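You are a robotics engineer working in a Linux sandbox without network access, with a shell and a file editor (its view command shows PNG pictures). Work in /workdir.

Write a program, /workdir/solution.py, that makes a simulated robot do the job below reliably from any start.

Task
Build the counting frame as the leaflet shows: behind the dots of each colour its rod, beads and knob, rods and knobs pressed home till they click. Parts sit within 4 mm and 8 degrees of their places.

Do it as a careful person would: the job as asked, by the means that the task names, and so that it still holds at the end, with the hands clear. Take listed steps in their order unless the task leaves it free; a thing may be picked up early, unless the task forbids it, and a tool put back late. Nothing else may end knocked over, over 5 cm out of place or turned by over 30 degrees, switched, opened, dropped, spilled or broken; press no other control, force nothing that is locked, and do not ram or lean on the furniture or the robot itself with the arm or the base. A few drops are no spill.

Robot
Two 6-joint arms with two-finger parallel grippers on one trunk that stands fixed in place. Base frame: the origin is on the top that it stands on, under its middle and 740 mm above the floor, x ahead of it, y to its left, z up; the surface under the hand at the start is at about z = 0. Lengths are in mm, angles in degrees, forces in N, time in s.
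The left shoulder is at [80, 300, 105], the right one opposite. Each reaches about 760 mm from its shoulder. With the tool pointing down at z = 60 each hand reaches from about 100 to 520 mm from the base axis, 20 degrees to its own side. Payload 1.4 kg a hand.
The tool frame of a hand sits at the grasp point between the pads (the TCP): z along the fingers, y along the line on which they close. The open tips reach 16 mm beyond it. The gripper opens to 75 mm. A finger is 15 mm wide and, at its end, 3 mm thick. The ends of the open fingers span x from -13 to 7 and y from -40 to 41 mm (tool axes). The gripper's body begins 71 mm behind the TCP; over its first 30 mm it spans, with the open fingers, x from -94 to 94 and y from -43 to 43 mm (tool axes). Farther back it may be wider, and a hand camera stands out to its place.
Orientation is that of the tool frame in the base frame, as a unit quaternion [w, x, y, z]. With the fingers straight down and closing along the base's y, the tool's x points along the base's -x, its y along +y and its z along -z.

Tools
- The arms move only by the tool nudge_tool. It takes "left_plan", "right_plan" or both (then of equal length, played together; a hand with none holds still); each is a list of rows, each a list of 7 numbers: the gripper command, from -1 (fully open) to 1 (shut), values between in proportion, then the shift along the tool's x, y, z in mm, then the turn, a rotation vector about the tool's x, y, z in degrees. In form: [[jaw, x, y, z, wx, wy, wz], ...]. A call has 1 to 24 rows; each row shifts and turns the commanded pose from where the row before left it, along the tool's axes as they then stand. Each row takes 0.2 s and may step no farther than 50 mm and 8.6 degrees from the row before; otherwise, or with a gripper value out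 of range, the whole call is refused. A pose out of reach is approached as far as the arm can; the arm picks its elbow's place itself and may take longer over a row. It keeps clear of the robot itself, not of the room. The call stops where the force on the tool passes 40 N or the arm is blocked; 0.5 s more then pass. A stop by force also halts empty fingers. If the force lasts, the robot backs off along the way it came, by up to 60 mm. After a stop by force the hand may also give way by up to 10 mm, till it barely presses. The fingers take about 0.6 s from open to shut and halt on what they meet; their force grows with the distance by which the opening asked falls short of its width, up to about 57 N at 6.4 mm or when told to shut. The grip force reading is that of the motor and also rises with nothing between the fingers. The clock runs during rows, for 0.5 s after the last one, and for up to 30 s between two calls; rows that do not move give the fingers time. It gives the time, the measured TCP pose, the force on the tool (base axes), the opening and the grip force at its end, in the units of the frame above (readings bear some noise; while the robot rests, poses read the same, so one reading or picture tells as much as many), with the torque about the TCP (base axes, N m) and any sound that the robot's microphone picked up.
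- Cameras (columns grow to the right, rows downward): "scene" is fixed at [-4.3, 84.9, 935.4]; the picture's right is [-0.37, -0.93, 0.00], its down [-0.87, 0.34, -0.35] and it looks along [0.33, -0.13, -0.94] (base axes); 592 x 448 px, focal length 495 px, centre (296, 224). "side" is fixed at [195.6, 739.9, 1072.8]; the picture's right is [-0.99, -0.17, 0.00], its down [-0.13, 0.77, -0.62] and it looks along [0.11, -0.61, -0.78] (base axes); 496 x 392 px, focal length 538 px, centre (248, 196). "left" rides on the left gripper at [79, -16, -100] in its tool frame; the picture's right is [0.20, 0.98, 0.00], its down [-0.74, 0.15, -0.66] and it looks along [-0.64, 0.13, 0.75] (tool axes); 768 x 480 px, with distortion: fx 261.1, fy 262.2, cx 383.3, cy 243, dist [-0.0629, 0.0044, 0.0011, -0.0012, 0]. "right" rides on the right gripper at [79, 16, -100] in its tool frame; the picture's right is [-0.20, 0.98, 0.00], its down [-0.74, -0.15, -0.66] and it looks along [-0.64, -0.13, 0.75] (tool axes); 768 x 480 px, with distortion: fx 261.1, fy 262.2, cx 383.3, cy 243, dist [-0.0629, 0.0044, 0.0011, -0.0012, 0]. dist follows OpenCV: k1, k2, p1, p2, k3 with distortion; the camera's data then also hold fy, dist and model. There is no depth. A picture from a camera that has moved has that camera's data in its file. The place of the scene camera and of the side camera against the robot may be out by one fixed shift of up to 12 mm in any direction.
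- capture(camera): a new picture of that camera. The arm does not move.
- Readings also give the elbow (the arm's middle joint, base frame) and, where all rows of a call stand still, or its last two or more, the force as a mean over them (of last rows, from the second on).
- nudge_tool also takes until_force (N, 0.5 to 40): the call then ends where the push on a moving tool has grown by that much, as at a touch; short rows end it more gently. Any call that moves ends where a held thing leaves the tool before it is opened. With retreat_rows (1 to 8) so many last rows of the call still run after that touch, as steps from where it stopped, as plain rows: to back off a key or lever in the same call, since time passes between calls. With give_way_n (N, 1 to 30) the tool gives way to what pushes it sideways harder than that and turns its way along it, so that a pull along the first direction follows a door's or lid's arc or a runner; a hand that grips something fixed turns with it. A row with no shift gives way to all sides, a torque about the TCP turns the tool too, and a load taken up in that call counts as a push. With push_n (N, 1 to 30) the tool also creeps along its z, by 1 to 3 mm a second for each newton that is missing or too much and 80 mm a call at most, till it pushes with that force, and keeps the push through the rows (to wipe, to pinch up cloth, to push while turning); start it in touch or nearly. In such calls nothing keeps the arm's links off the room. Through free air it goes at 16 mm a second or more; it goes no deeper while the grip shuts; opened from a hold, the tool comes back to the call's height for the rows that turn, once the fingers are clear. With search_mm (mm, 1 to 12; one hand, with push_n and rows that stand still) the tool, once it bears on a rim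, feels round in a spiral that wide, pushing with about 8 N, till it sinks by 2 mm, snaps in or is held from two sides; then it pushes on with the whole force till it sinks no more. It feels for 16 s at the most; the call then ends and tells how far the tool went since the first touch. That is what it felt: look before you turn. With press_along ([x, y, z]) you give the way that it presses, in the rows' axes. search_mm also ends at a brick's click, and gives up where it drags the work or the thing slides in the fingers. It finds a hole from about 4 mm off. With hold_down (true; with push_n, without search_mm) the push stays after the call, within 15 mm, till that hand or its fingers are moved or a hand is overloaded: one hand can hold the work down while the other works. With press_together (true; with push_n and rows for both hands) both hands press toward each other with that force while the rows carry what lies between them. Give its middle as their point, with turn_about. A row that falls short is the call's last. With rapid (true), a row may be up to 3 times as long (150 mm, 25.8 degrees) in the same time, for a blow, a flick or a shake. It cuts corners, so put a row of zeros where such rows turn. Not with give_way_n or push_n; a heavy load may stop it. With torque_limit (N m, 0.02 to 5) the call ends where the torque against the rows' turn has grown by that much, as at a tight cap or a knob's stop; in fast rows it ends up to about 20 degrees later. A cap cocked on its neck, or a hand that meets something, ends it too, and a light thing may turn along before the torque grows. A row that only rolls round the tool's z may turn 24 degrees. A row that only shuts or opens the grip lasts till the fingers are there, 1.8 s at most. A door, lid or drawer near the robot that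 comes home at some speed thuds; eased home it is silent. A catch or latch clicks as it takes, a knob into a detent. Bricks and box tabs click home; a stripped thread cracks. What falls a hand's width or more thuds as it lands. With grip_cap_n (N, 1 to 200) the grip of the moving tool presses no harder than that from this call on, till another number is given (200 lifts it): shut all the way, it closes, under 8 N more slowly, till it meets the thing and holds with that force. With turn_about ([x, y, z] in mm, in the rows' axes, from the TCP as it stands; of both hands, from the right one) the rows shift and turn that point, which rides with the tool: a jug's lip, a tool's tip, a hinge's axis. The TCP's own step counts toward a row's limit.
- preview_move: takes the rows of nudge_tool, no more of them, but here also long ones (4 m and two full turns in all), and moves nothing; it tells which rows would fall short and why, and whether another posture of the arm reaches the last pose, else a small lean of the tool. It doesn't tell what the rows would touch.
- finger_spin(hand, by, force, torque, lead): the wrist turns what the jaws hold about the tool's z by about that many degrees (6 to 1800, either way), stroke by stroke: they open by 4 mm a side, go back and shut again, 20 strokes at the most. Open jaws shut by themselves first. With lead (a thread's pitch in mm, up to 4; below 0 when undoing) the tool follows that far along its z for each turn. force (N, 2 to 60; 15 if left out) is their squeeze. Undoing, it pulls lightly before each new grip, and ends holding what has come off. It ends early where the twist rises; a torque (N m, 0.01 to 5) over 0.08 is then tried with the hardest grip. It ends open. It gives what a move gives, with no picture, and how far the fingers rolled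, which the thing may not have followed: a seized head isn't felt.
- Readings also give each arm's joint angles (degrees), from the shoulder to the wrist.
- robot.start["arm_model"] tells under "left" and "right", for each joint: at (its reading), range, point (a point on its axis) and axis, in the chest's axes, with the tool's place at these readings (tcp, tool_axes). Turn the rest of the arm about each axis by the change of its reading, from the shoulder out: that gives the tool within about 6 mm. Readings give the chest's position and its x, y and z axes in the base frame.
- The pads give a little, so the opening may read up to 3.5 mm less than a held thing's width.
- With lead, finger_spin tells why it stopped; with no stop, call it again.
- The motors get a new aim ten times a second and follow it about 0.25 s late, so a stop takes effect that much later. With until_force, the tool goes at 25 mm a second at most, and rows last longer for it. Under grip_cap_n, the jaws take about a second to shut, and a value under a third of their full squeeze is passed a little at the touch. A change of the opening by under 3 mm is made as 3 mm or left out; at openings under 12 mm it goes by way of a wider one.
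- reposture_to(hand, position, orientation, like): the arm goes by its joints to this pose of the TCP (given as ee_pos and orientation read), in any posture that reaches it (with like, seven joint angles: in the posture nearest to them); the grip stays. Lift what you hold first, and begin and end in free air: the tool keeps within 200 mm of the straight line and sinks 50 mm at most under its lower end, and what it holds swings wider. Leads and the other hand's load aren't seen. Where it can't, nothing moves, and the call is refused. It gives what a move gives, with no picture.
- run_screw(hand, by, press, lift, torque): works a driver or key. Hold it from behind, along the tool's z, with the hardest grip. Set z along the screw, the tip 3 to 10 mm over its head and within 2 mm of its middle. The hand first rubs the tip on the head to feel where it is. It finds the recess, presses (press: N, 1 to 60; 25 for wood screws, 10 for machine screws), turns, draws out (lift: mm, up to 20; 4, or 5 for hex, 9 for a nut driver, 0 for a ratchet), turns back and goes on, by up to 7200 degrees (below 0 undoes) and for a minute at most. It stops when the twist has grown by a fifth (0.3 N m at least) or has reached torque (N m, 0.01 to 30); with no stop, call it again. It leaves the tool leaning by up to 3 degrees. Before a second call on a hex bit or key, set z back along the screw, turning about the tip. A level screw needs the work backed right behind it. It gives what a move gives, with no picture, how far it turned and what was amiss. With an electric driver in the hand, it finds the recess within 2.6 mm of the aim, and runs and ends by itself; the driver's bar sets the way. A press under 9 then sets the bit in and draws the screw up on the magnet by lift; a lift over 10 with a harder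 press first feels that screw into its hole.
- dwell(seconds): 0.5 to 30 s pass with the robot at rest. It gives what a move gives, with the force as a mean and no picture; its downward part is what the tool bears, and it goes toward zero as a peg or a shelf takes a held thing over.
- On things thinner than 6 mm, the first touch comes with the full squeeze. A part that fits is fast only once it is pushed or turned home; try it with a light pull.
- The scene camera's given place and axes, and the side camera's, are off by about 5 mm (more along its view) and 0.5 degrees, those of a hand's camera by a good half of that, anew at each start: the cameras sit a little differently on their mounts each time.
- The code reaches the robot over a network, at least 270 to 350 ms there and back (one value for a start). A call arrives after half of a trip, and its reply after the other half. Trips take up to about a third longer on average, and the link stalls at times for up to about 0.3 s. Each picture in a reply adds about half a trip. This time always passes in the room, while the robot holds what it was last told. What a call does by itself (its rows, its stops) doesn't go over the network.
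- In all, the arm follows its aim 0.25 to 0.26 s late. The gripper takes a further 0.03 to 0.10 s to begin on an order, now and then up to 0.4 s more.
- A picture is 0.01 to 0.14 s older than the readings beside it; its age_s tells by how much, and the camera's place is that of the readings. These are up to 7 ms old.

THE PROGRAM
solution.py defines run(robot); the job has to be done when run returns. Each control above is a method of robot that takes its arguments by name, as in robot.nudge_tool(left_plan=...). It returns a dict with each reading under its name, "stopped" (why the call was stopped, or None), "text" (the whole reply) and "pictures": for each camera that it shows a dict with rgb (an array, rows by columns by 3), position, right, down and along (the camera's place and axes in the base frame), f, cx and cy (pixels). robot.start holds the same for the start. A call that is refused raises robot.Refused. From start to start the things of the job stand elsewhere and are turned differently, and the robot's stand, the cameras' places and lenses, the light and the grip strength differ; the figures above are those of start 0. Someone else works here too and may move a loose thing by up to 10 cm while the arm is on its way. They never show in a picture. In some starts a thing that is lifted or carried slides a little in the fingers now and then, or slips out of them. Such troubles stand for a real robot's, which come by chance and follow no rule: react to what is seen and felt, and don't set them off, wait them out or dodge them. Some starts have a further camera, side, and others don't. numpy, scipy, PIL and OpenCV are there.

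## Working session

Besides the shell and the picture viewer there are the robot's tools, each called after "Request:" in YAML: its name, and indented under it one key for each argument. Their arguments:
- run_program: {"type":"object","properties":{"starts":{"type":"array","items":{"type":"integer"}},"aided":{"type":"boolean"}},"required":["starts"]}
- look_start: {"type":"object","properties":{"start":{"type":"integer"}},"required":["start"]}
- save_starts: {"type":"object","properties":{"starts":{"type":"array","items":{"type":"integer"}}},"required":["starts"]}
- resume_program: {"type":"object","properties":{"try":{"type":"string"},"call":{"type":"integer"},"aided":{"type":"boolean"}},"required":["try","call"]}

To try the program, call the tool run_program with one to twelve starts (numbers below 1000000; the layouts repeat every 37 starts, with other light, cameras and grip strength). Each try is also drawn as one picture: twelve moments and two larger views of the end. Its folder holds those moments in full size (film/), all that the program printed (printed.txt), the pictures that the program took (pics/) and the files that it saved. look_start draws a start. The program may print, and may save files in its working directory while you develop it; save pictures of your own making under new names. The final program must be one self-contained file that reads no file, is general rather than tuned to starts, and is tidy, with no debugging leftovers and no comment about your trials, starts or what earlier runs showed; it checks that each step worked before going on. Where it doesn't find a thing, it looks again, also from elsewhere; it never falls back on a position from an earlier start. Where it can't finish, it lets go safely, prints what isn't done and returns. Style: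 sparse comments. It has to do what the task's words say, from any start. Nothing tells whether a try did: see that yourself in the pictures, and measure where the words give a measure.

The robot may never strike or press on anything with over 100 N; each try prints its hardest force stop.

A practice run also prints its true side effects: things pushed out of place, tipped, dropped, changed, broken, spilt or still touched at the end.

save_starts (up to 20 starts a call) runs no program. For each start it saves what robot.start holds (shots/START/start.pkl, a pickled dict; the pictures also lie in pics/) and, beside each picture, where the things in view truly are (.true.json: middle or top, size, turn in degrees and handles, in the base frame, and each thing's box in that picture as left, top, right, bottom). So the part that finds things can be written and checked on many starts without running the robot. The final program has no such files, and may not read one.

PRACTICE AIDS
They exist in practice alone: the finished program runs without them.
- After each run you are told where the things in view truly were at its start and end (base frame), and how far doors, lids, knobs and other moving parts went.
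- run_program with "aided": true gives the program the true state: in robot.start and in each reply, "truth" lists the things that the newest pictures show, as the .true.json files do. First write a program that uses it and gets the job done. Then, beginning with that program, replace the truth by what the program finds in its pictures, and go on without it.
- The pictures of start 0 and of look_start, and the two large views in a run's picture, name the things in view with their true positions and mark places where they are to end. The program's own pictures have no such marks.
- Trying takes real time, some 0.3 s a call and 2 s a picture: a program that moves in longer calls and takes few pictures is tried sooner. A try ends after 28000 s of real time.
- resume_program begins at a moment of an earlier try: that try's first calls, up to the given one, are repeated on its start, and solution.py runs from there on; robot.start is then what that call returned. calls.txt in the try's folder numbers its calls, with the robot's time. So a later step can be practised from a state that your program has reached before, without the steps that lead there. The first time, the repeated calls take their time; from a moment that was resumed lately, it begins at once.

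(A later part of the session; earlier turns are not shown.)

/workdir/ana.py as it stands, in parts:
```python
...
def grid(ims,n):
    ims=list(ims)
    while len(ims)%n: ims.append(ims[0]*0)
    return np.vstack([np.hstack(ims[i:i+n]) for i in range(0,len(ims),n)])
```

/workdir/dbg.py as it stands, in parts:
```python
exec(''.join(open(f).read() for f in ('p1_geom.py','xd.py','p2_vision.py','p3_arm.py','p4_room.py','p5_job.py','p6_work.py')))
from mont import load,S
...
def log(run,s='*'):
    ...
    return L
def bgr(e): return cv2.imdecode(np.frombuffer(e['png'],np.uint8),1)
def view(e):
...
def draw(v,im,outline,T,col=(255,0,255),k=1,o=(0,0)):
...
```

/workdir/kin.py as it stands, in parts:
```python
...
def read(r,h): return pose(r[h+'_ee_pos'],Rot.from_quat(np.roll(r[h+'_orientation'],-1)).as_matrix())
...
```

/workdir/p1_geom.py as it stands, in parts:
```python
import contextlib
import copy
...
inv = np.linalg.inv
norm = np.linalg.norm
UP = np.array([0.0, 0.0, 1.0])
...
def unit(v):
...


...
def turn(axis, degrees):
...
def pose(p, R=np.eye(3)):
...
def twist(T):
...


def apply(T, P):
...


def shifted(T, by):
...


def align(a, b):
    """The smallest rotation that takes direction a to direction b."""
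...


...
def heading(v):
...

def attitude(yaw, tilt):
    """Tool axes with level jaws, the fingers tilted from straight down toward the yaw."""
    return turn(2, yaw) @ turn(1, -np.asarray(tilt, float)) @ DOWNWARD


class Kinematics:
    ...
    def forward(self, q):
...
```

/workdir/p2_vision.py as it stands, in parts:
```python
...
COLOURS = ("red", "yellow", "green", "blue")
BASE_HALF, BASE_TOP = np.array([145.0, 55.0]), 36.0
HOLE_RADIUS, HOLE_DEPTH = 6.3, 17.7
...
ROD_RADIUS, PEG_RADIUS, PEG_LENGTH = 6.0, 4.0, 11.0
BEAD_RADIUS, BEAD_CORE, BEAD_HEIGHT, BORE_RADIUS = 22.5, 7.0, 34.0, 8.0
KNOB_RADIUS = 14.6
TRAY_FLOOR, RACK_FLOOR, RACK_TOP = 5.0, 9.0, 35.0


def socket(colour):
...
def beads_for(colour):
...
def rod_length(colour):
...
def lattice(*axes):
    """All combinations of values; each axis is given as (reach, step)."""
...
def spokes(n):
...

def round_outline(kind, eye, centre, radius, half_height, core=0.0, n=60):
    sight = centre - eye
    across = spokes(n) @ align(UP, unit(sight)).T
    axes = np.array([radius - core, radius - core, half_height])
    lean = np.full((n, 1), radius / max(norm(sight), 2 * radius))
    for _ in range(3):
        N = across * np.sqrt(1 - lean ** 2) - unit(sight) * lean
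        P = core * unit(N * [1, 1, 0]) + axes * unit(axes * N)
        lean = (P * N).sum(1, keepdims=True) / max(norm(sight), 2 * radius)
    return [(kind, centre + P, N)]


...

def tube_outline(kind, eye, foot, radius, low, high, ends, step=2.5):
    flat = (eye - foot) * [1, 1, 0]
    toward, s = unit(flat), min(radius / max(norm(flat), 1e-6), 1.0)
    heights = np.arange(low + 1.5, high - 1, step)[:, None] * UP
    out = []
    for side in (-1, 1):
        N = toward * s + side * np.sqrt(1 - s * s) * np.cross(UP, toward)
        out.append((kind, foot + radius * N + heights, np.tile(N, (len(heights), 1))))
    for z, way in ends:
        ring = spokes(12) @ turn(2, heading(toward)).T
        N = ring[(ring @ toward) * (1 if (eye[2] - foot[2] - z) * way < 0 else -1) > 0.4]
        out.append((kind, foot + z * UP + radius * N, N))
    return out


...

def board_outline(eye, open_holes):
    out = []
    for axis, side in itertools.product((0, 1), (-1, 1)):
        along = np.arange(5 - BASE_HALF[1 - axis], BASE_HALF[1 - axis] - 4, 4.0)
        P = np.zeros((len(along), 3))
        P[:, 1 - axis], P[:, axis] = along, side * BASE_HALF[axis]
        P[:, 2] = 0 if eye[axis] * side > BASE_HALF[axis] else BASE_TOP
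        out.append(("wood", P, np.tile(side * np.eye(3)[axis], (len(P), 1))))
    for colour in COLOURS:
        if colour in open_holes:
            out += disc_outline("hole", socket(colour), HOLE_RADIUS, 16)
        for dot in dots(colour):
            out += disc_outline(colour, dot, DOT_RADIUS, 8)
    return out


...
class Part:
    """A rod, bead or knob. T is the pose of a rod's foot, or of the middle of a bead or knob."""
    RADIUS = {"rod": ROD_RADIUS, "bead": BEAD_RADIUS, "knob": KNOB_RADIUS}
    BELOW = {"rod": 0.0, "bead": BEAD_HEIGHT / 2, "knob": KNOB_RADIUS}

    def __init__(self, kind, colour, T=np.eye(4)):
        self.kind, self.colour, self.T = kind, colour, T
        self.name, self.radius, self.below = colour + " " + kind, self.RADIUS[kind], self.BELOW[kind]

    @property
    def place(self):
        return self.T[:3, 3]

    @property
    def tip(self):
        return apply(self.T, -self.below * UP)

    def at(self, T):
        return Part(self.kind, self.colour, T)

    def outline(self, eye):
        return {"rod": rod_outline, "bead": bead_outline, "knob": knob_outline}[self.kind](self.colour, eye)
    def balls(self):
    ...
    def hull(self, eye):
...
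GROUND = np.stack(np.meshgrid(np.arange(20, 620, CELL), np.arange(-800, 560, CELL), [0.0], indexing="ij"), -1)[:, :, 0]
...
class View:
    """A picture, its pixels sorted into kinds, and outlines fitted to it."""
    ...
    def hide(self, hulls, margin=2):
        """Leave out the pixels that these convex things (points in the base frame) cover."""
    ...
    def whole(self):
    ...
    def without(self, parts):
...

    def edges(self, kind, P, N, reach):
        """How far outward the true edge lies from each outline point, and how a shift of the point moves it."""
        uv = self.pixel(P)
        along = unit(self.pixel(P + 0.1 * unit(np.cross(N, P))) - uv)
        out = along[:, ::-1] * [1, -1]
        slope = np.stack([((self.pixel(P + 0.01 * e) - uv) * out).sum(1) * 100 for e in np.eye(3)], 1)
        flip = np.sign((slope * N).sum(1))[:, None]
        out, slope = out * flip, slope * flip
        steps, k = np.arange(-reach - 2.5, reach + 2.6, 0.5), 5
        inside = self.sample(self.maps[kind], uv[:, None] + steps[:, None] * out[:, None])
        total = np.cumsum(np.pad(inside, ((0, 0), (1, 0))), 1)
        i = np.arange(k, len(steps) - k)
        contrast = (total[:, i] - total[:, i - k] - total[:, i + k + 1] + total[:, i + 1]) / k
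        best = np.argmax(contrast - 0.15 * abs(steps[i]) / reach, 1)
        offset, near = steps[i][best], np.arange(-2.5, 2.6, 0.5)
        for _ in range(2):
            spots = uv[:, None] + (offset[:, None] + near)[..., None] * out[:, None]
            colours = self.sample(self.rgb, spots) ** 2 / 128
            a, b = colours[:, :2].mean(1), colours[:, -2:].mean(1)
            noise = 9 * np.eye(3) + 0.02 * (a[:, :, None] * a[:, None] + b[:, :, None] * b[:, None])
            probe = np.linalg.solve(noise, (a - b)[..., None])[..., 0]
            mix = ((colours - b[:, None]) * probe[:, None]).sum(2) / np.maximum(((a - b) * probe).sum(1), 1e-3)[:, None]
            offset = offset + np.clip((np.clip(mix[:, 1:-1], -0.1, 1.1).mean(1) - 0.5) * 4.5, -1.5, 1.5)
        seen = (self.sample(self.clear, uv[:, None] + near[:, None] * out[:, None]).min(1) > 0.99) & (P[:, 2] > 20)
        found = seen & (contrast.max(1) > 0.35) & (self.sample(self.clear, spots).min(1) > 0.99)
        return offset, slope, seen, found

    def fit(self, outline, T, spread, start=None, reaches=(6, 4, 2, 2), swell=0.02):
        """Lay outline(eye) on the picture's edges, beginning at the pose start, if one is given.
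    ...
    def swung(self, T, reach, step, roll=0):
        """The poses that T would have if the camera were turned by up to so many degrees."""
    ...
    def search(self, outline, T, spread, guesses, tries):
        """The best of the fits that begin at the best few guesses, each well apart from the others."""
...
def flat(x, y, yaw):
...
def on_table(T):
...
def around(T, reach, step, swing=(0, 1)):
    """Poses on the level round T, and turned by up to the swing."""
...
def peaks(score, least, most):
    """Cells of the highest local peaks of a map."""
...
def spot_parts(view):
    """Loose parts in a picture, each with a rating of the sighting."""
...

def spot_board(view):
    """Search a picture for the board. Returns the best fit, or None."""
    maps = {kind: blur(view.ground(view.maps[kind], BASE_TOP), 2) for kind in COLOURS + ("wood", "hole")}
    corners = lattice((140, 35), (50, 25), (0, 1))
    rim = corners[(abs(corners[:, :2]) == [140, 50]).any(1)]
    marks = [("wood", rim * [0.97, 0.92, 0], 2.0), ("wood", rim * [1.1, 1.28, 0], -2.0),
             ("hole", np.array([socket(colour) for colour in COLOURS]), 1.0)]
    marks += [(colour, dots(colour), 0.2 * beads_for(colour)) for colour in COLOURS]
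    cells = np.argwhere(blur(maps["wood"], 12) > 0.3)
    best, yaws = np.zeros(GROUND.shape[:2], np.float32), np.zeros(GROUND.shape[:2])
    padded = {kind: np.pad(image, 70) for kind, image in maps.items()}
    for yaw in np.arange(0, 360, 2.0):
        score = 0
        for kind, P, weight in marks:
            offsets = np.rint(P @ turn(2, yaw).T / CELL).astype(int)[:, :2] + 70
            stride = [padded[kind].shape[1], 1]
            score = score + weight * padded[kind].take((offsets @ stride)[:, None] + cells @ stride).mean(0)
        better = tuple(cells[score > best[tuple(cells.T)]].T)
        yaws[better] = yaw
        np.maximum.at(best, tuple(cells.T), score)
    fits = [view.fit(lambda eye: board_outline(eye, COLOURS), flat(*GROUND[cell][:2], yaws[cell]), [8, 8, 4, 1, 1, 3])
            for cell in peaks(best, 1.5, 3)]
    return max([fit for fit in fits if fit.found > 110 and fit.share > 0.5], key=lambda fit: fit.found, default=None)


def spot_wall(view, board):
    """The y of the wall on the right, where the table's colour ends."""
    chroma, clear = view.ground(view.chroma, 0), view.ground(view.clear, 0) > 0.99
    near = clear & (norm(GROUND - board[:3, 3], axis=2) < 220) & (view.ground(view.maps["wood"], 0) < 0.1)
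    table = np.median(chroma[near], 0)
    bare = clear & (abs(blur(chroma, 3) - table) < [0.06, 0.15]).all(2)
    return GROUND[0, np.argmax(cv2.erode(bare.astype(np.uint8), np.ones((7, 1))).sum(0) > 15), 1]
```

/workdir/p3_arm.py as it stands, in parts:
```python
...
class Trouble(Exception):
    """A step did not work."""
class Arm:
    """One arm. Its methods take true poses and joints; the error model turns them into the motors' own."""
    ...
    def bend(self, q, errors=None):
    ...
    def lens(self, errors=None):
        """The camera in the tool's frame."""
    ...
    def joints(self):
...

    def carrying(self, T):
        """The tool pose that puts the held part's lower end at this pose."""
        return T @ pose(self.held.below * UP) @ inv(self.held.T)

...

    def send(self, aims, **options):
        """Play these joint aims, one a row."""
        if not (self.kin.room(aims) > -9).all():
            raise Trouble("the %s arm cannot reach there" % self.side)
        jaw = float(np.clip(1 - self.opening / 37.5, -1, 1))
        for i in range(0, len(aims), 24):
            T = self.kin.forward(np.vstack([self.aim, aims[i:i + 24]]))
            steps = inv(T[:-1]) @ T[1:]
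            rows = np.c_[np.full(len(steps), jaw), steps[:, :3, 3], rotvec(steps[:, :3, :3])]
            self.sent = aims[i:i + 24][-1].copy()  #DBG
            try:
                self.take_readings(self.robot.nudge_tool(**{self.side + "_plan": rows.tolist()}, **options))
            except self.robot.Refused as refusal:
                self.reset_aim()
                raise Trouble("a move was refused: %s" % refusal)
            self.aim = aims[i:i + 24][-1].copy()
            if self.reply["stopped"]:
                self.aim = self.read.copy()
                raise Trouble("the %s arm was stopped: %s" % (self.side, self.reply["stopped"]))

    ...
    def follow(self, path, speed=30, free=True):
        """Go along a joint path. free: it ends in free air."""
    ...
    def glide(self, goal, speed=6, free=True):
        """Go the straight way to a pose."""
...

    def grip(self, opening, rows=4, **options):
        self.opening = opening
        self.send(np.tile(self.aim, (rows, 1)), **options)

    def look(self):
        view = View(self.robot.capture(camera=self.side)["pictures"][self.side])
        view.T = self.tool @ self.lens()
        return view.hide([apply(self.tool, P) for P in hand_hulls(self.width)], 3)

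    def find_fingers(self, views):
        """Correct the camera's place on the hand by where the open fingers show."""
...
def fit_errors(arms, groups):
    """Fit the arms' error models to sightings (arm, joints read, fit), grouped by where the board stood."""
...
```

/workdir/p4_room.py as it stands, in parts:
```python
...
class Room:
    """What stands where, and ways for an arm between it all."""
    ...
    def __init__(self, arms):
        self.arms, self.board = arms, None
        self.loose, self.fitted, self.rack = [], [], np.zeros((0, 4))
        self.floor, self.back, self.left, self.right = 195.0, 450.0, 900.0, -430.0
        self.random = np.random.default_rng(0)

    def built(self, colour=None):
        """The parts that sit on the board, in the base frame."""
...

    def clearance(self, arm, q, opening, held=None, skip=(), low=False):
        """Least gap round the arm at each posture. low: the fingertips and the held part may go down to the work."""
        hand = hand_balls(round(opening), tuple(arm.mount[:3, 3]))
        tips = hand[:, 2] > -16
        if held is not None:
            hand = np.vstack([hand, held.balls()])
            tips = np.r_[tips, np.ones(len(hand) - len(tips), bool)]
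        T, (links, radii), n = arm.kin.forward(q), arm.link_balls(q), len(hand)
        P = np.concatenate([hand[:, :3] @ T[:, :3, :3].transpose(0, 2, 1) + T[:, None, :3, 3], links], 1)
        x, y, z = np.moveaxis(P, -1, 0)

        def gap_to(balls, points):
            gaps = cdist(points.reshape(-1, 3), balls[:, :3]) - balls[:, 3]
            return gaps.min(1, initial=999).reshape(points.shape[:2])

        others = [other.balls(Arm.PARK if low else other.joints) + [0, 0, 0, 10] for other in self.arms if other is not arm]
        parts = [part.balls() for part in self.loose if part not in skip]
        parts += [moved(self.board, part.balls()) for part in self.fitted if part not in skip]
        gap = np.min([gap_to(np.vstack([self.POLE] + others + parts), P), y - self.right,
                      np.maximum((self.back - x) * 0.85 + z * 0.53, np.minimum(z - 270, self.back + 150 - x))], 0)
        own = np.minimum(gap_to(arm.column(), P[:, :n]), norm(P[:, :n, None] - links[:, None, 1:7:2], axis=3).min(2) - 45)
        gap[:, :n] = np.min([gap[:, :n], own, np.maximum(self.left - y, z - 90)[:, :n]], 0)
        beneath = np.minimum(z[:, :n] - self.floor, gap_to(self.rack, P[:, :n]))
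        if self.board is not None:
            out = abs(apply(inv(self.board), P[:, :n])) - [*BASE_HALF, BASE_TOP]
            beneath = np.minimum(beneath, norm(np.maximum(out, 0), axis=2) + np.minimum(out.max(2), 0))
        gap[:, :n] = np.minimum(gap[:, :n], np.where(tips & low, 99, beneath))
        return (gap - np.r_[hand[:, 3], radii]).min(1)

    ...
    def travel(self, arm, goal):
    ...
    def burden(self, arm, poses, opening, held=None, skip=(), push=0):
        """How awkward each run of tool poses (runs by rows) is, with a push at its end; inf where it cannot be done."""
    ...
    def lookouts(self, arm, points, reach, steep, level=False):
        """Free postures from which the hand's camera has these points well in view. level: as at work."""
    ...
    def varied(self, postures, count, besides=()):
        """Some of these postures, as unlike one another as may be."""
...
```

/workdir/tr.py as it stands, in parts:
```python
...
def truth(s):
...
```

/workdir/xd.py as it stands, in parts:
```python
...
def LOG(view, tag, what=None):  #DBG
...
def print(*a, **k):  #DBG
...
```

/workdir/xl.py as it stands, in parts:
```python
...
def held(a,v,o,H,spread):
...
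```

```bash
cd /workdir && python3 - <<'E'
s=open('p2_vision.py').read()
s=s.replace('''BEAD_RADIUS, BEAD_CORE, BEAD_HEIGHT, BORE_RADIUS = 22.5, 7.0, 34.0, 8.0
KNOB_RADIUS = 14.6
TRAY_FLOOR, RACK_FLOOR, RACK_TOP = 5.0, 9.0, 35.0
''','''BEAD_RADIUS, BEAD_CORE, BEAD_HEIGHT = 22.5, 10.0, 34.0
KNOB_RADIUS = 14.6
TRAY_HALF, TRAY_FLOOR, TRAY_TOP, TRAY_WALL = np.array([154.0, 100.0]), 5.0, 22.0, 6.0
RACK_FLOOR, RACK_TOP = 9.0, 35.0
''')
a=s.index('def round_outline');b=s.index('def tube_outline')
s=s[:a]+'''def round_outline(kind, eye, radius, half_height, core=0.0, power=2.0, n=60):
    """A turned body whose profile is a superellipse of this power, set out from the axis by core."""
    across, dual = spokes(n) @ align(UP, unit(-eye)).T, power / (power - 1)
    axes, distance = np.array([radius - core, half_height]), max(norm(eye), 2 * radius)
    lean = np.full((n, 1), radius / distance)
    for _ in range(3):
        N = across * np.sqrt(1 - lean ** 2) + unit(eye) * lean
        u = np.c_[norm(N[:, :2], axis=1), abs(N[:, 2])] * axes
        u = (u / norm(u, dual, axis=1, keepdims=True)) ** (dual - 1) * axes
        P = (core + u[:, :1]) * unit(N * [1, 1, 0]) + u[:, 1:] * np.sign(N[:, 2:]) * UP
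        lean = (P * N).sum(1, keepdims=True) / distance
    return [(kind, P, N)]


def bead_outline(colour, eye):
    return round_outline(colour, eye, BEAD_RADIUS, BEAD_HEIGHT / 2, BEAD_CORE)


def knob_outline(colour, eye):
    """Its glossy rim makes a knob look a little smaller than it is."""
    return round_outline(colour, eye, KNOB_RADIUS - 0.4, KNOB_RADIUS - 0.2, power=2.5, n=48)


'''+s[b:]
a=s.index('def board_outline');b=s.index("    for colour in COLOURS:\n        if colour in open_holes")
s=s[:a]+'''def box_outline(eye, half, top, corner):
    out = []
    for axis, side in itertools.product((0, 1), (-1, 1)):
        along = np.arange(corner - half[1 - axis], half[1 - axis] - corner + 1, 4.0)
        P = np.zeros((len(along), 3))
        P[:, 1 - axis], P[:, axis] = along, side * half[axis]
        P[:, 2] = 0 if eye[axis] * side > half[axis] else top
        out.append(("wood", P, np.tile(side * np.eye(3)[axis], (len(P), 1))))
    return out


def tray_outline(eye):
    return box_outline(eye, TRAY_HALF, TRAY_TOP, 16)


def board_outline(eye, open_holes):
    out = box_outline(eye, BASE_HALF, BASE_TOP, 5)
'''+s[b:]
s+='''

def spot_tray(view, near):
    T = flat(near[0], near[1], 0)
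    return view.search(tray_outline, T, [50, 50, 0.1, 0.1, 0.1, 20], around(T, 55, 5, (24, 2)), 3)
'''
open('p2_vision.py','w').write(s)
E
cat > t15.py <<'E'
from dbg import *
import time
from tr import truth
ims=[]
for s in range(1,9):
    L=log(23,s);e=[e for e in L if e['tag']=='scene'][1];v=view(e);im=bgr(e)
    T=truth(s);b=[t for t in T if 'base' in t['name']][0]
    P=np.array([t['centre'] for t in T if 'base' not in t['name']])
    for sg in (1,-1):
        c=P[(P[:,1]-b['centre'][1])*sg>0].mean(0);t0=time.time()
        f=spot_tray(v,c)
        draw(v,im,tray_outline,f.T)
        f2=v.fit(tray_outline,f.T,[50,50,.1,.1,.1,20],None,(3,2,2),3)
        print(s,sg,f.T[:2,3]-c[:2],heading(f.T[:3,0]).round(),f.found,f.seen,round(f.share,2),np.array(v.swell),round(time.time()-t0,1))
    ims.append(im)
cv2.imwrite('v/a.png',grid(ims[:6],3))
E
python3 t15.py
```

```text
1 1 [-5.02 -4.86] -8.0 226.0 226.0 1.0 [-0.7   0.15] 0.7
1 -1 [-25.03  -5.08] 14.0 213.0 226.0 0.94 [-1.09  0.24] 0.5
2 1 [-7.45  4.05] -4.0 226.0 226.0 1.0 [0.43 0.16] 0.5
2 -1 [-31.86   3.67] -7.0 216.0 226.0 0.96 [-0.07  0.22] 0.5
3 1 [ 8.55 -6.59] 2.0 226.0 226.0 1.0 [0.2  0.33] 0.6
3 -1 [-13.64  -7.18] 5.0 179.0 226.0 0.79 [-0.69  0.15] 0.6
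4 1 [0.63 4.18] 9.0 226.0 226.0 1.0 [0.34 0.13] 0.5
4 -1 [-19.83   5.53] -3.0 155.0 226.0 0.69 [-0.92  0.16] 0.5
5 1 [15.78  7.87] -10.0 226.0 226.0 1.0 [-0.03  0.33] 0.7
5 -1 [-2.21  7.3 ] 13.0 212.0 226.0 0.94 [-0.11  0.36] 0.6
6 1 [1.52 0.41] -2.0 226.0 226.0 1.0 [0.19 0.15] 0.7
6 -1 [-19.1   -1.73] -3.0 88.0 226.0 0.39 [0.41 0.19] 0.6
7 1 [-14.56   0.26] 2.0 226.0 226.0 1.0 [-0.05  0.19] 0.6
7 -1 [-37.15   3.88] 2.0 182.0 226.0 0.81 [-0.96  0.16] 0.6
8 1 [12.42  0.77] -5.0 226.0 226.0 1.0 [-0.37  0.34] 0.7
8 -1 [-10.18   1.12] 7.0 152.0 226.0 0.67 [-0.31  0.24] 0.6
```

View /workdir/v/a.png

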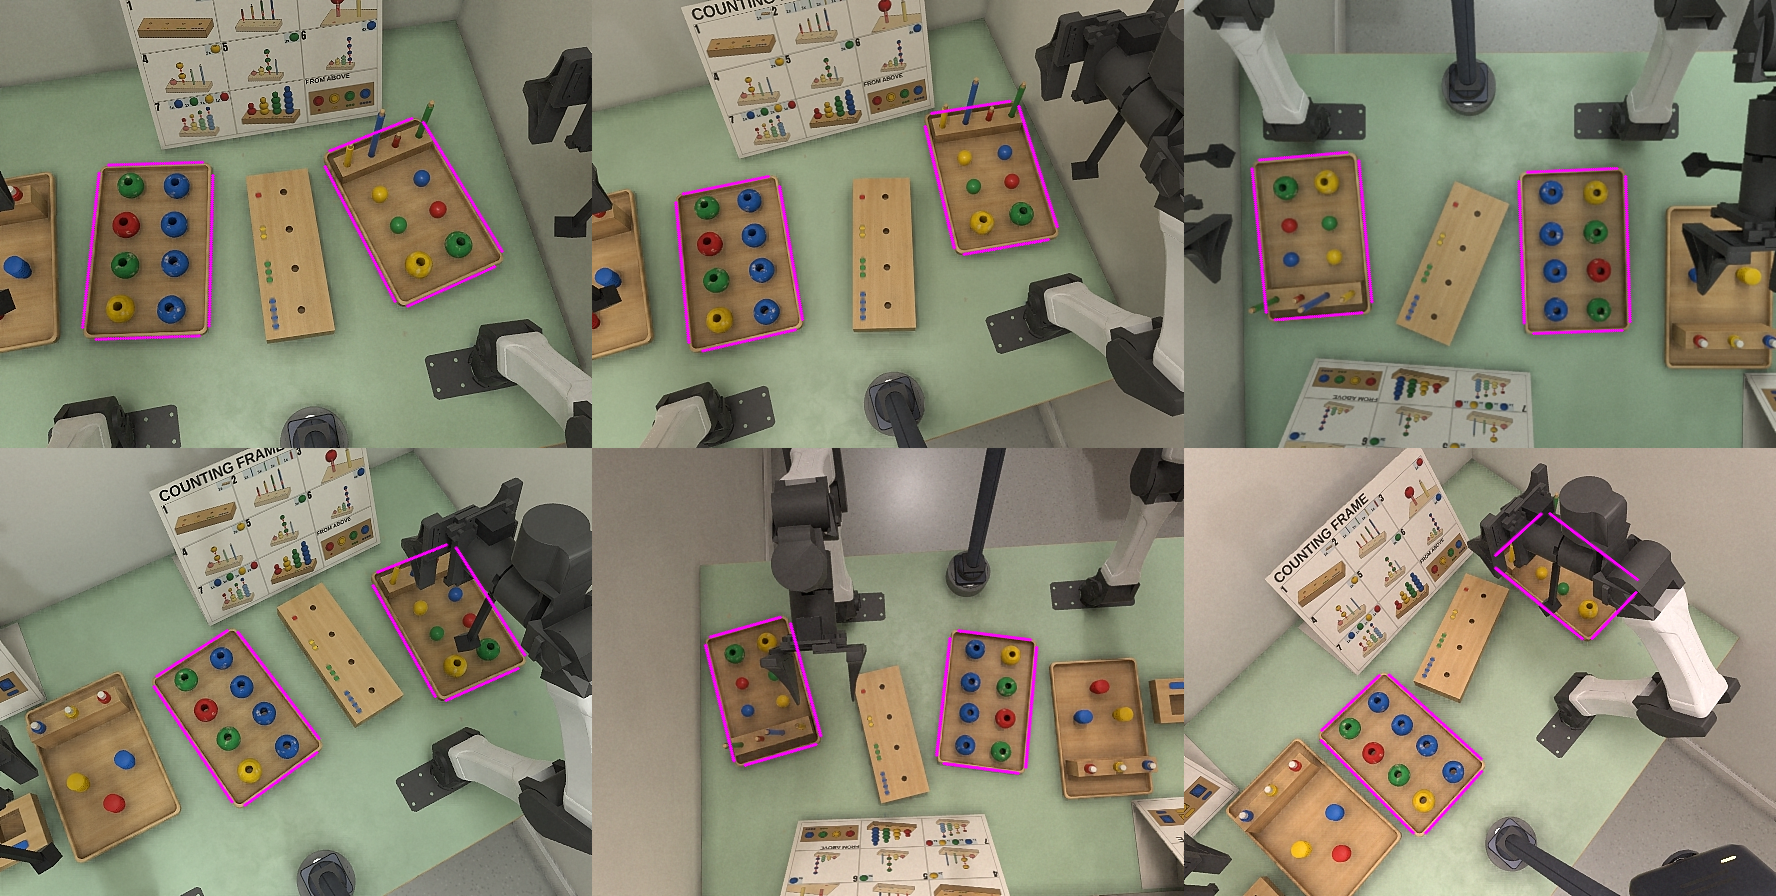

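```bash
cd /workdir && mkdir -p bak/b24 && cp p*.py xd.py bak/b24/ && python3 - <<'E'
def sub(f,*pairs):
    s=open(f).read()
    for a,b in pairs:
        assert s.count(a)==1,(f,a,s.count(a))
        s=s.replace(a,b)
    open(f,'w').write(s)
sub('p1_geom.py',('''def attitude(''','''def box_gap(out):
    """Signed distance to a box, from how far a point lies beyond its faces."""
    return norm(np.maximum(out, 0), axis=-1) + np.minimum(out.max(-1), 0)


def attitude('''))
sub('p2_vision.py',
('''def spot_board(view):
    """Search a picture for the board. Returns the best fit, or None."""''','''def spot_board(view, outline, headings=np.arange(0, 360, 2.0)):
    """Search a picture for the board. Returns the best fit, or None."""'''),
("    for yaw in np.arange(0, 360, 2.0):\n","    for yaw in headings:\n"),
('''    fits = [view.fit(lambda eye: board_outline(eye, COLOURS), flat(*GROUND[cell][:2], yaws[cell]), [8, 8, 4, 1, 1, 3])
            for cell in peaks(best, 1.5, 3)]''','''    fits = [view.fit(outline, flat(*GROUND[cell][:2], yaws[cell]), [8, 8, 4, 1, 1, 3]) for cell in peaks(best, 1.5, 3)]'''),
('''    def edges(self''','''    def painted(self, part):
        """The share of the part's colour where it ought to show, or 0 if little of that is in view."""
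        outside = self.whole().hide([part.hull(self.T[:3, 3])], 0).clear
        inside = cv2.erode(1 - outside, np.ones((3, 3))) > 0
        shown = inside & (self.clear > 0)
        return (self.maps[part.colour][shown] > 0.4).mean() if shown.sum() > max(0.25 * inside.sum(), 20) else 0

    def edges(self'''),
('''def spot_tray(view, near):
    T = flat(near[0], near[1], 0)
    return view.search(tray_outline, T, [50, 50, 0.1, 0.1, 0.1, 20], around(T, 55, 5, (24, 2)), 3)
''','''def spot_tray(views, near):
    T = flat(near[0], near[1], 0)
    fits = [view.search(tray_outline, T, [50, 50, 0.1, 0.1, 0.1, 20], around(T, 55, 5, (24, 2)), 3) for view in views]
    return max([fit for fit in fits if fit.found > 70 and fit.share > 0.6], key=lambda fit: fit.found, default=None)
'''))
sub('p3_arm.py',
('''    def carrying(''','''    @property
    def gripping(self):
        return self.width > 5 and self.reply[self.side + "_grasp_force"] > 1.2

    def carrying('''),
('''    def grip(self, opening, rows=4, **options):
        self.opening = opening
        self.send(np.tile(self.aim, (rows, 1)), **options)''','''    def grip(self, opening):
        self.opening = opening
        self.send(np.tile(self.aim, (5, 1)))'''),
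("    def send(self, aims, **options):","    def send(self, aims):"),
('''rows.tolist()}, **options))''','''rows.tolist()}))'''),
('''        view = View(self.robot.capture(camera=self.side)["pictures"][self.side])
        view.T = self.tool @ self.lens()
''','''        view = View(self.robot.capture(camera=self.side)["pictures"][self.side])
        view.T = self.tool @ self.lens()
        view.note = dict(tool=self.tool, width=self.width, side=self.side, arm=self)  #DBG
'''))
sub('p4_room.py',
("self.loose, self.fitted, self.rack = [], [], np.zeros((0, 4))","self.loose, self.fitted, self.trays, self.rack = [], [], [], np.zeros((0, 4))"),
('''        own = np.minimum(gap_to(arm.column(), P[:, :n]), norm(P[:, :n, None] - links[:, None, 1:7:2], axis=3).min(2) - 45)
        gap[:, :n] = np.min([gap[:, :n], own, np.maximum(self.left - y, z - 90)[:, :n]], 0)
''','''        # The robot keeps its hands off its own columns by its readings, and with a wide margin.
        column = inv(arm.kin.forward(q - arm.errors[:6])) @ np.c_[arm.column()[:, :3], np.ones(len(arm.column()))].T
        column = cdist(column[:, :3].transpose(0, 2, 1).reshape(-1, 3), hand[:, :3]).reshape(len(q), -1, n).min(1)
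        near = [gap[:, :n], column - np.where(hand[:, 0] < 20, 76, 52), np.maximum(self.left - y, z - 90)[:, :n],
                norm(P[:, :n, None] - links[:, None, 1:7:2], axis=3).min(2) - 45]
        for tray in self.trays:
            rim = abs(box_gap(abs(apply(inv(tray), P[:, :n])[..., :2]) - TRAY_HALF + 14) - 14 + TRAY_WALL / 2) - TRAY_WALL / 2
            near.append(np.where(np.arange(n) < bare, box_gap(np.stack([rim, z[:, :n] - TRAY_TOP], -1)), 99))
        gap[:, :n] = np.min(near, 0)
'''),
("        tips = hand[:, 2] > -16\n","        tips, bare = hand[:, 2] > -16, len(hand)\n"),
('''            out = abs(apply(inv(self.board), P[:, :n])) - [*BASE_HALF, BASE_TOP]
            beneath = np.minimum(beneath, norm(np.maximum(out, 0), axis=2) + np.minimum(out.max(2), 0))
''','''            beneath = np.minimum(beneath, box_gap(abs(apply(inv(self.board), P[:, :n])) - [*BASE_HALF, BASE_TOP]))
'''),
('''    def clearance(''','''    def spots(self, part, besides=None):
        """The part at each free spot in the trays."""
        taken = np.vstack([self.rack[:, :2], [[0, 0]]] + [p.place[:2] for p in self.loose if p is not besides])
        places = [p for tray in self.trays for p in apply(tray, lattice((105, 35), (45, 45), (0, 1)))]
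        return [part.at(pose(p + (TRAY_FLOOR + part.below) * UP)) for p in places if norm(taken - p[:2], axis=1).min() > 58]

    def clearance('''))
E
cat > p5_job.py <<'E'


# ---------------------------------------------------------------- the job

OPENING = {"rod": 34.0, "bead": 57.0, "knob": 44.0}
RELEASE = {"rod": 30.0, "bead": 53.0, "knob": 40.0}
# A dough bead is held by a set opening, which squeezes it with about 4 N.
CLOSING = {"rod": [0.0], "bead": [45.0, 38.0], "knob": [0.0]}
TILTS, YAWS = np.arange(5.0, 50, 5), np.arange(-180.0, 180, 10)
BEST_TILT = {"rod": (18, 12), "bead": (15, 6), "knob": (10, 12)}
LEAN = {"rod": 7.0, "bead": 0.0, "knob": -9.0}
OVER_RIM = 17.0


def leaflet_steps():
    """Each part at its seat in the board's frame, in the leaflet's order."""
    rods = [Part("rod", c, pose(socket(c) - HOLE_DEPTH * UP)) for c in COLOURS[::-1]]
    beads = [Part("bead", c, pose(socket(c) + (i + 0.5) * BEAD_HEIGHT * UP)) for c in COLOURS for i in range(beads_for(c))]
    knobs = [Part("knob", c, pose(rod_top(c) + (KNOB_RADIUS - PEG_LENGTH) * UP)) for c in COLOURS]
    return rods + beads + knobs


def rod_top(colour):
    return socket(colour) + (rod_length(colour) - HOLE_DEPTH) * UP


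def entry(step):
    """Where a part's lower end first meets what takes it, in the board's frame."""
    return socket(step.colour) if step.kind == "rod" else rod_top(step.colour)


def grip_height(part):
    return {"rod": max(rod_length(part.colour) - 50, 47), "bead": 2.0, "knob": 3.5}[part.kind]


def full_depth(step, held):
    """How far a part is taken down from its entry. A bead is let go where the rod's top comes near the palm."""
    depth = entry(step)[2] - step.tip[2]
    if step.kind != "bead":
        return depth
    return min(depth - 2, 54 / abs(held.T[2, 2]) + grip_height(step) + step.below)


def backed(T, back, up):
    """These tool poses, drawn back toward the camera's side and raised."""
    return shifted(T, back * unit(T[..., :3, 0] * [1, 1, 0]) + up * UP)


def grasp_of(part, R, rise=0.0):
    return pose(apply(part.T, (grip_height(part) + rise) * UP), R)


# via: a spot where the part is set down to be taken anew. rise: how much higher than usual it is gripped.
Grasp = collections.namedtuple("Grasp", "burden arm part R rise via")


class Job:
    def __init__(self, robot):
        self.robot = robot
        self.arms = [Arm(robot, side) for side in ("left", "right")]
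        self.room, self.steps = Room(self.arms), leaflet_steps()
        self.cameras = [name for name in robot.start["pictures"] if name not in ("left", "right")]
        self.camera_shift = {name: np.zeros(3) for name in self.cameras}
        self.site, self.sightings, self.failed = None, [], []

    # ------------------------------------------------------------ finding things

    def overview(self, camera):
        view = View(self.robot.capture(camera=camera)["pictures"][camera])
        view.T = shifted(view.T, self.camera_shift[camera])
        LOG(view, camera)  #DBG
        globe = unit(lattice((1, 1), (1, 1), (1, 1)))
        return view.hide([ball[:3] + ball[3] * globe for arm in self.arms for ball in arm.balls(arm.joints)], 0)

    def park(self, arm, swing=0):
        goal = Arm.PARK + [swing, 0, 0, 0, 0, 0]
        if abs(arm.joints - goal).max() > 8:
            self.room.travel(arm, goal)

    def use(self, arm):
        for other in self.arms:
            if other is not arm:
                self.park(other)

    def fold_arms(self):
        for arm in self.arms:
            here = arm.tool
            outward = here[:3, 3] - arm.kin.foot
            arm.glide(pose(here[:3, 3] * [1, 1, 0] - 50 * unit(outward * [1, 1, 0]) + 260 * UP,
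                           attitude(heading(outward), 30)), 20)
            arm.follow([np.r_[arm.joints[0], Arm.PARK[1:]]])
            arm.follow([Arm.PARK])

    def set_board(self, T):
        self.site, self.room.board = T, on_table(T)
        corners = apply(T, lattice((145, 145), (55, 55), (0, 1)))
        self.room.back = max(self.room.back, corners[:, 0].max() + 10)

    def board_outline(self, eye):
        taken = [part.colour for part in self.room.fitted]
        return board_outline(eye, [colour for colour in COLOURS if colour not in taken])

    def find_board(self):
        """By the fixed cameras, with the arms swung aside if need be. Returns the view that showed it."""
        headings = np.arange(0, 360, 2.0) if self.site is None else heading(self.site[:3, 0]) + np.arange(-50, 50, 2.0)
        for swing in (0, 35, 60):
            for arm in self.arms:
                self.park(arm, swing)
            for camera in self.cameras + self.arms * bool(swing):
                view = camera.look() if camera in self.arms else self.overview(camera)
                fit = spot_board(view, self.board_outline, headings)
                if fit:
                    print('  board', swing, camera, fit.found, self.site is not None and twist(inv(self.room.board) @ fit.T))  #DBG
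                    self.set_board(on_table(fit.T))
                    return view
        raise Trouble("the board is not to be seen")

    def calibrate(self, low):
        """Look at the board from several postures to learn how far the arms' readings are off."""
        board = self.room.board
        ends = apply(board, [socket("red"), socket("blue")]) if not low else apply(board, [[-50, 0, 36], [50, 0, 36]])
        self.sightings.append([])
        for arm in self.arms[::-1 if low else 1]:
            self.use(arm)
            views = []
            postures = self.room.lookouts(arm, ends, (130, 330) if low else (200, 450), 0.62, low)
            for q in self.room.varied(postures, 5):
                self.room.travel(arm, q)
                views.append(arm.look())
                fit = views[-1].search(self.board_outline, board, [15] * 3 + [5] * 3, views[-1].swung(board, 9, 0.9, 3), 4)
                if fit.share > 0.75:
                    self.sightings[-1].append((arm, arm.read + arm.play, fit))
            print(arm.side, len(postures), len(self.sightings[-1]), end=' ')  #DBG
            if views and not low:
                arm.find_fingers(views)
        if len(self.sightings[-1]) < 3:
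            self.sightings.pop()
            raise Trouble("the hands' cameras do not find the board")
        board = fit_errors(self.arms, self.sightings)
        print('board', twist(inv(self.room.board) @ board)[[0, 1, 5]], 'res', np.array([norm(twist(inv(a.kin.forward(q + a.bend(q)) @ a.lens() @ f.X) @ board)[:3]) for g in self.sightings for a, q, f in g]))  #DBG
        self.set_board(board)

    def overviews(self):
        """Pictures by the fixed cameras, whose places are put right by the board on the first time."""
        views = []
        for arm in self.arms:
            self.park(arm)
        for camera in self.cameras:
            view = self.overview(camera)
            if not self.room.trays and not self.camera_shift[camera].any():
                fit = spot_board(view, self.board_outline)
                if fit and norm(self.room.board[:3, 3] - fit.T[:3, 3]) < 30:
                    self.camera_shift[camera] = self.room.board[:3, 3] - fit.T[:3, 3]
                    view.T = shifted(view.T, self.camera_shift[camera])
                    if camera == self.cameras[0]:
                        self.room.right = spot_wall(view, self.room.board)
            views.append(view)
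        return views

    def survey(self):
        """Find every loose part, by the fixed cameras and by both hands' cameras."""
        room, views, sightings = self.room, [], []
        for _ in range(3):
            fresh = self.overviews()
            for arm, side in zip(self.arms, (1, -1)):
                self.use(arm)
                middle = np.array([330, max(room.board[1, 3] + side * 260, room.right + 130), 30])
                for q in room.varied(room.lookouts(arm, middle + [[-110, 0, 0], [130, 0, 40]], (250, 420), 0.7), 3):
                    room.travel(arm, q)
                    fresh.append(arm.look())
                    LOG(fresh[-1], 'survey')  #DBG
            views += fresh
            sightings += [sighting for view in fresh for sighting in spot_parts(view.without(room.built()))]
            self.take_stock(sightings)
            if len(room.loose) + len(room.fitted) == len(self.steps):
                break
        if len(room.trays) < 2:
            groups = [[p.place for p in room.loose if (p.place[1] - room.board[1, 3]) * side > 0] for side in (1, -1)]
            fits = [spot_tray(views, np.mean(group, 0)) for group in groups if group]
            room.trays = [on_table(fit.T) for fit in fits if fit]
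            print('trays', [fit and (fit.found, round(fit.share, 2), fit.T[:2, 3]) for fit in fits])  #DBG

    def take_stock(self, sightings):
        """Keep the best supported sightings, as many of each sort as the leaflet still needs."""
        room, votes = self.room, {}
        for rating, part in sorted(sightings, key=lambda sighting: -sighting[0]):
            same = next((p for p in votes if p.name == part.name and norm(p.place - part.place) < 20), part)
            votes[same] = votes.get(same, 0) + rating ** 2
        room.loose = []
        for step in self.steps[len(room.fitted):]:
            left = max([room.board[1, 3]] + [part.place[1] for part in room.loose])
            fits = [p for p in votes if p.name == step.name and p.place[1] < room.left
                    and all(norm(p.place - o.place) > 24 for o in room.loose)]
            if fits:
                stray = (lambda p: p.place[1] > left + 50) if step.kind == "knob" else (lambda p: False)
                room.loose.append(max(fits, key=lambda p: votes[p] * (0.2 if stray(p) else 1)))
        places = np.array([part.place for part in room.loose] + [room.board[:3, 3]])
        room.floor, room.back = 24.0, max(room.back, places[:, 0].max() + 35)
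        room.right = min(room.right, places[:, 1].min() - 45)
        if len(room.loose) == len(self.steps):
            room.left = places[:, 1].max() + 85
        racked = [[*part.place[:2], 7, 28] for part in room.loose if part.kind == "rod"]
        room.rack = np.vstack([room.rack] + racked)
        print('stock', len(room.loose), [(p.name, round(float(votes[p]), 1)) for p in room.loose if votes[p] < 1], 'rest', [(p.name, round(float(v), 1)) for p, v in votes.items() if p not in room.loose and v > .3], np.array([room.left, room.right, room.back]))  #DBG

    # ------------------------------------------------------------ choosing grasps

    def pick_burdens(self, arm, part, rise=0.0):
        """For each tilt and yaw of the hand. Yaws at which a grasp has failed at this place count as awkward."""
        grasps = grasp_of(part, attitude(YAWS, TILTS[:, None]), rise).reshape(-1, 4, 4)
        away = backed(grasps, 45, 25) if part.kind == "rod" else backed(grasps, 10, 50)
        runs = np.stack([away, shifted(grasps, 30 * UP), grasps], 1)
        burdens = self.room.burden(arm, runs, OPENING[part.kind], skip=[part]).reshape(len(TILTS), -1)
        for grasp in self.failed:
            if norm(grasp.part.place - part.place) < 20 and grasp.rise == rise:
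                burdens += 30 * (abs(turn(2, YAWS)[:, :, 1] @ grasp.R[:, 1]) > 0.88)
        return burdens

    def placing(self, arm, held, step):
        """The easiest way to fit a held part: burden, yaw of the hand, and how far to go down from the entry."""
        entries = pose(apply(self.room.board, entry(step)), turn(2, YAWS))
        hold = pose(held.below * UP) @ inv(held.T)
        column = [part for part in self.room.fitted if part.colour == step.colour]
        full, lean, ways = full_depth(step, held), LEAN[step.kind], []
        for depth in [full] + [full - less for less in (12, 24, 36) if step.kind == "bead" and full - less > 22]:
            stages = [pose(14 * UP, turn(1, lean)), pose(0 * UP, turn(1, lean)) if lean else pose(-depth / 2 * UP), pose(-depth * UP)]
            runs = entries[:, None] @ np.array(stages) @ hold
            burdens = self.room.burden(arm, runs, RELEASE[step.kind], held, column, 25 * bool(lean)) + (full - depth) / 4
            ways.append((burdens.min(), YAWS[burdens.argmin()], depth))
            if burdens.min() < 8:
                break
        return min(ways, key=lambda way: way[0])

    def choose(self, step):
        """The easiest grasp for a step."""
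        def best(arm, part, onward, via=None, rise=0.0):
            total = self.pick_burdens(arm, part, rise) + onward[:, None]
            i, j = np.unravel_index(total.argmin(), total.shape)
            return Grasp(total[i, j], arm, part, attitude(YAWS[j], TILTS[i]), rise, via)

        holds = [step.at(inv(grasp_of(step.at(np.eye(4)), attitude(0, tilt)))) for tilt in TILTS]
        usual, scope = BEST_TILT[step.kind]
        placing = {arm: np.array([self.placing(arm, held, step)[0] for held in holds]) + ((TILTS - usual) / scope) ** 2
                   for arm in self.arms}
        parts = [part for part in self.room.loose if part.name == step.name]
        options = [best(arm, part, placing[arm]) for arm in self.arms for part in parts]
        if options and step.kind != "rod" and min(option.burden for option in options) > 30:
            onward = {spot: min(best(arm, spot, placing[arm]).burden for arm in self.arms) + 12 for spot in self.room.spots(step)}
            for arm in self.arms:
                costs = {spot: cost + self.pick_burdens(arm, spot).min(1) for spot, cost in onward.items() if cost < 60}
                for spot in sorted(costs, key=lambda spot: costs[spot].min())[:2]:
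                    options += [best(arm, part, costs[spot] + rise, spot, rise) for part in parts for rise in (0.0, OVER_RIM)]
        grasp = min(options, key=lambda option: option.burden, default=None)
        if grasp is None or np.isinf(grasp.burden):
            raise Trouble("no %s is %s" % (step.name, "within reach" if parts else "to be seen"))
        return grasp
E
sed -i 's/^import contextlib$/import collections\nimport contextlib/' p1_geom.py
python3 - <<'E'
s=open('/workdir/p2_vision.py').read()
a='''    return GROUND[0, np.argmax(cv2.erode(bare.astype(np.uint8), np.ones((7, 1))).sum(0) > 15), 1]'''
assert a in s
s=s.replace(a,'''    end = GROUND[0, np.argmax(cv2.erode(bare.astype(np.uint8), np.ones((7, 1))).sum(0) > 15), 1]
    return min(end, board[1, 3] - 200)''')
open('/workdir/p2_vision.py','w').write(s)
E
```

```text
(no output)
```

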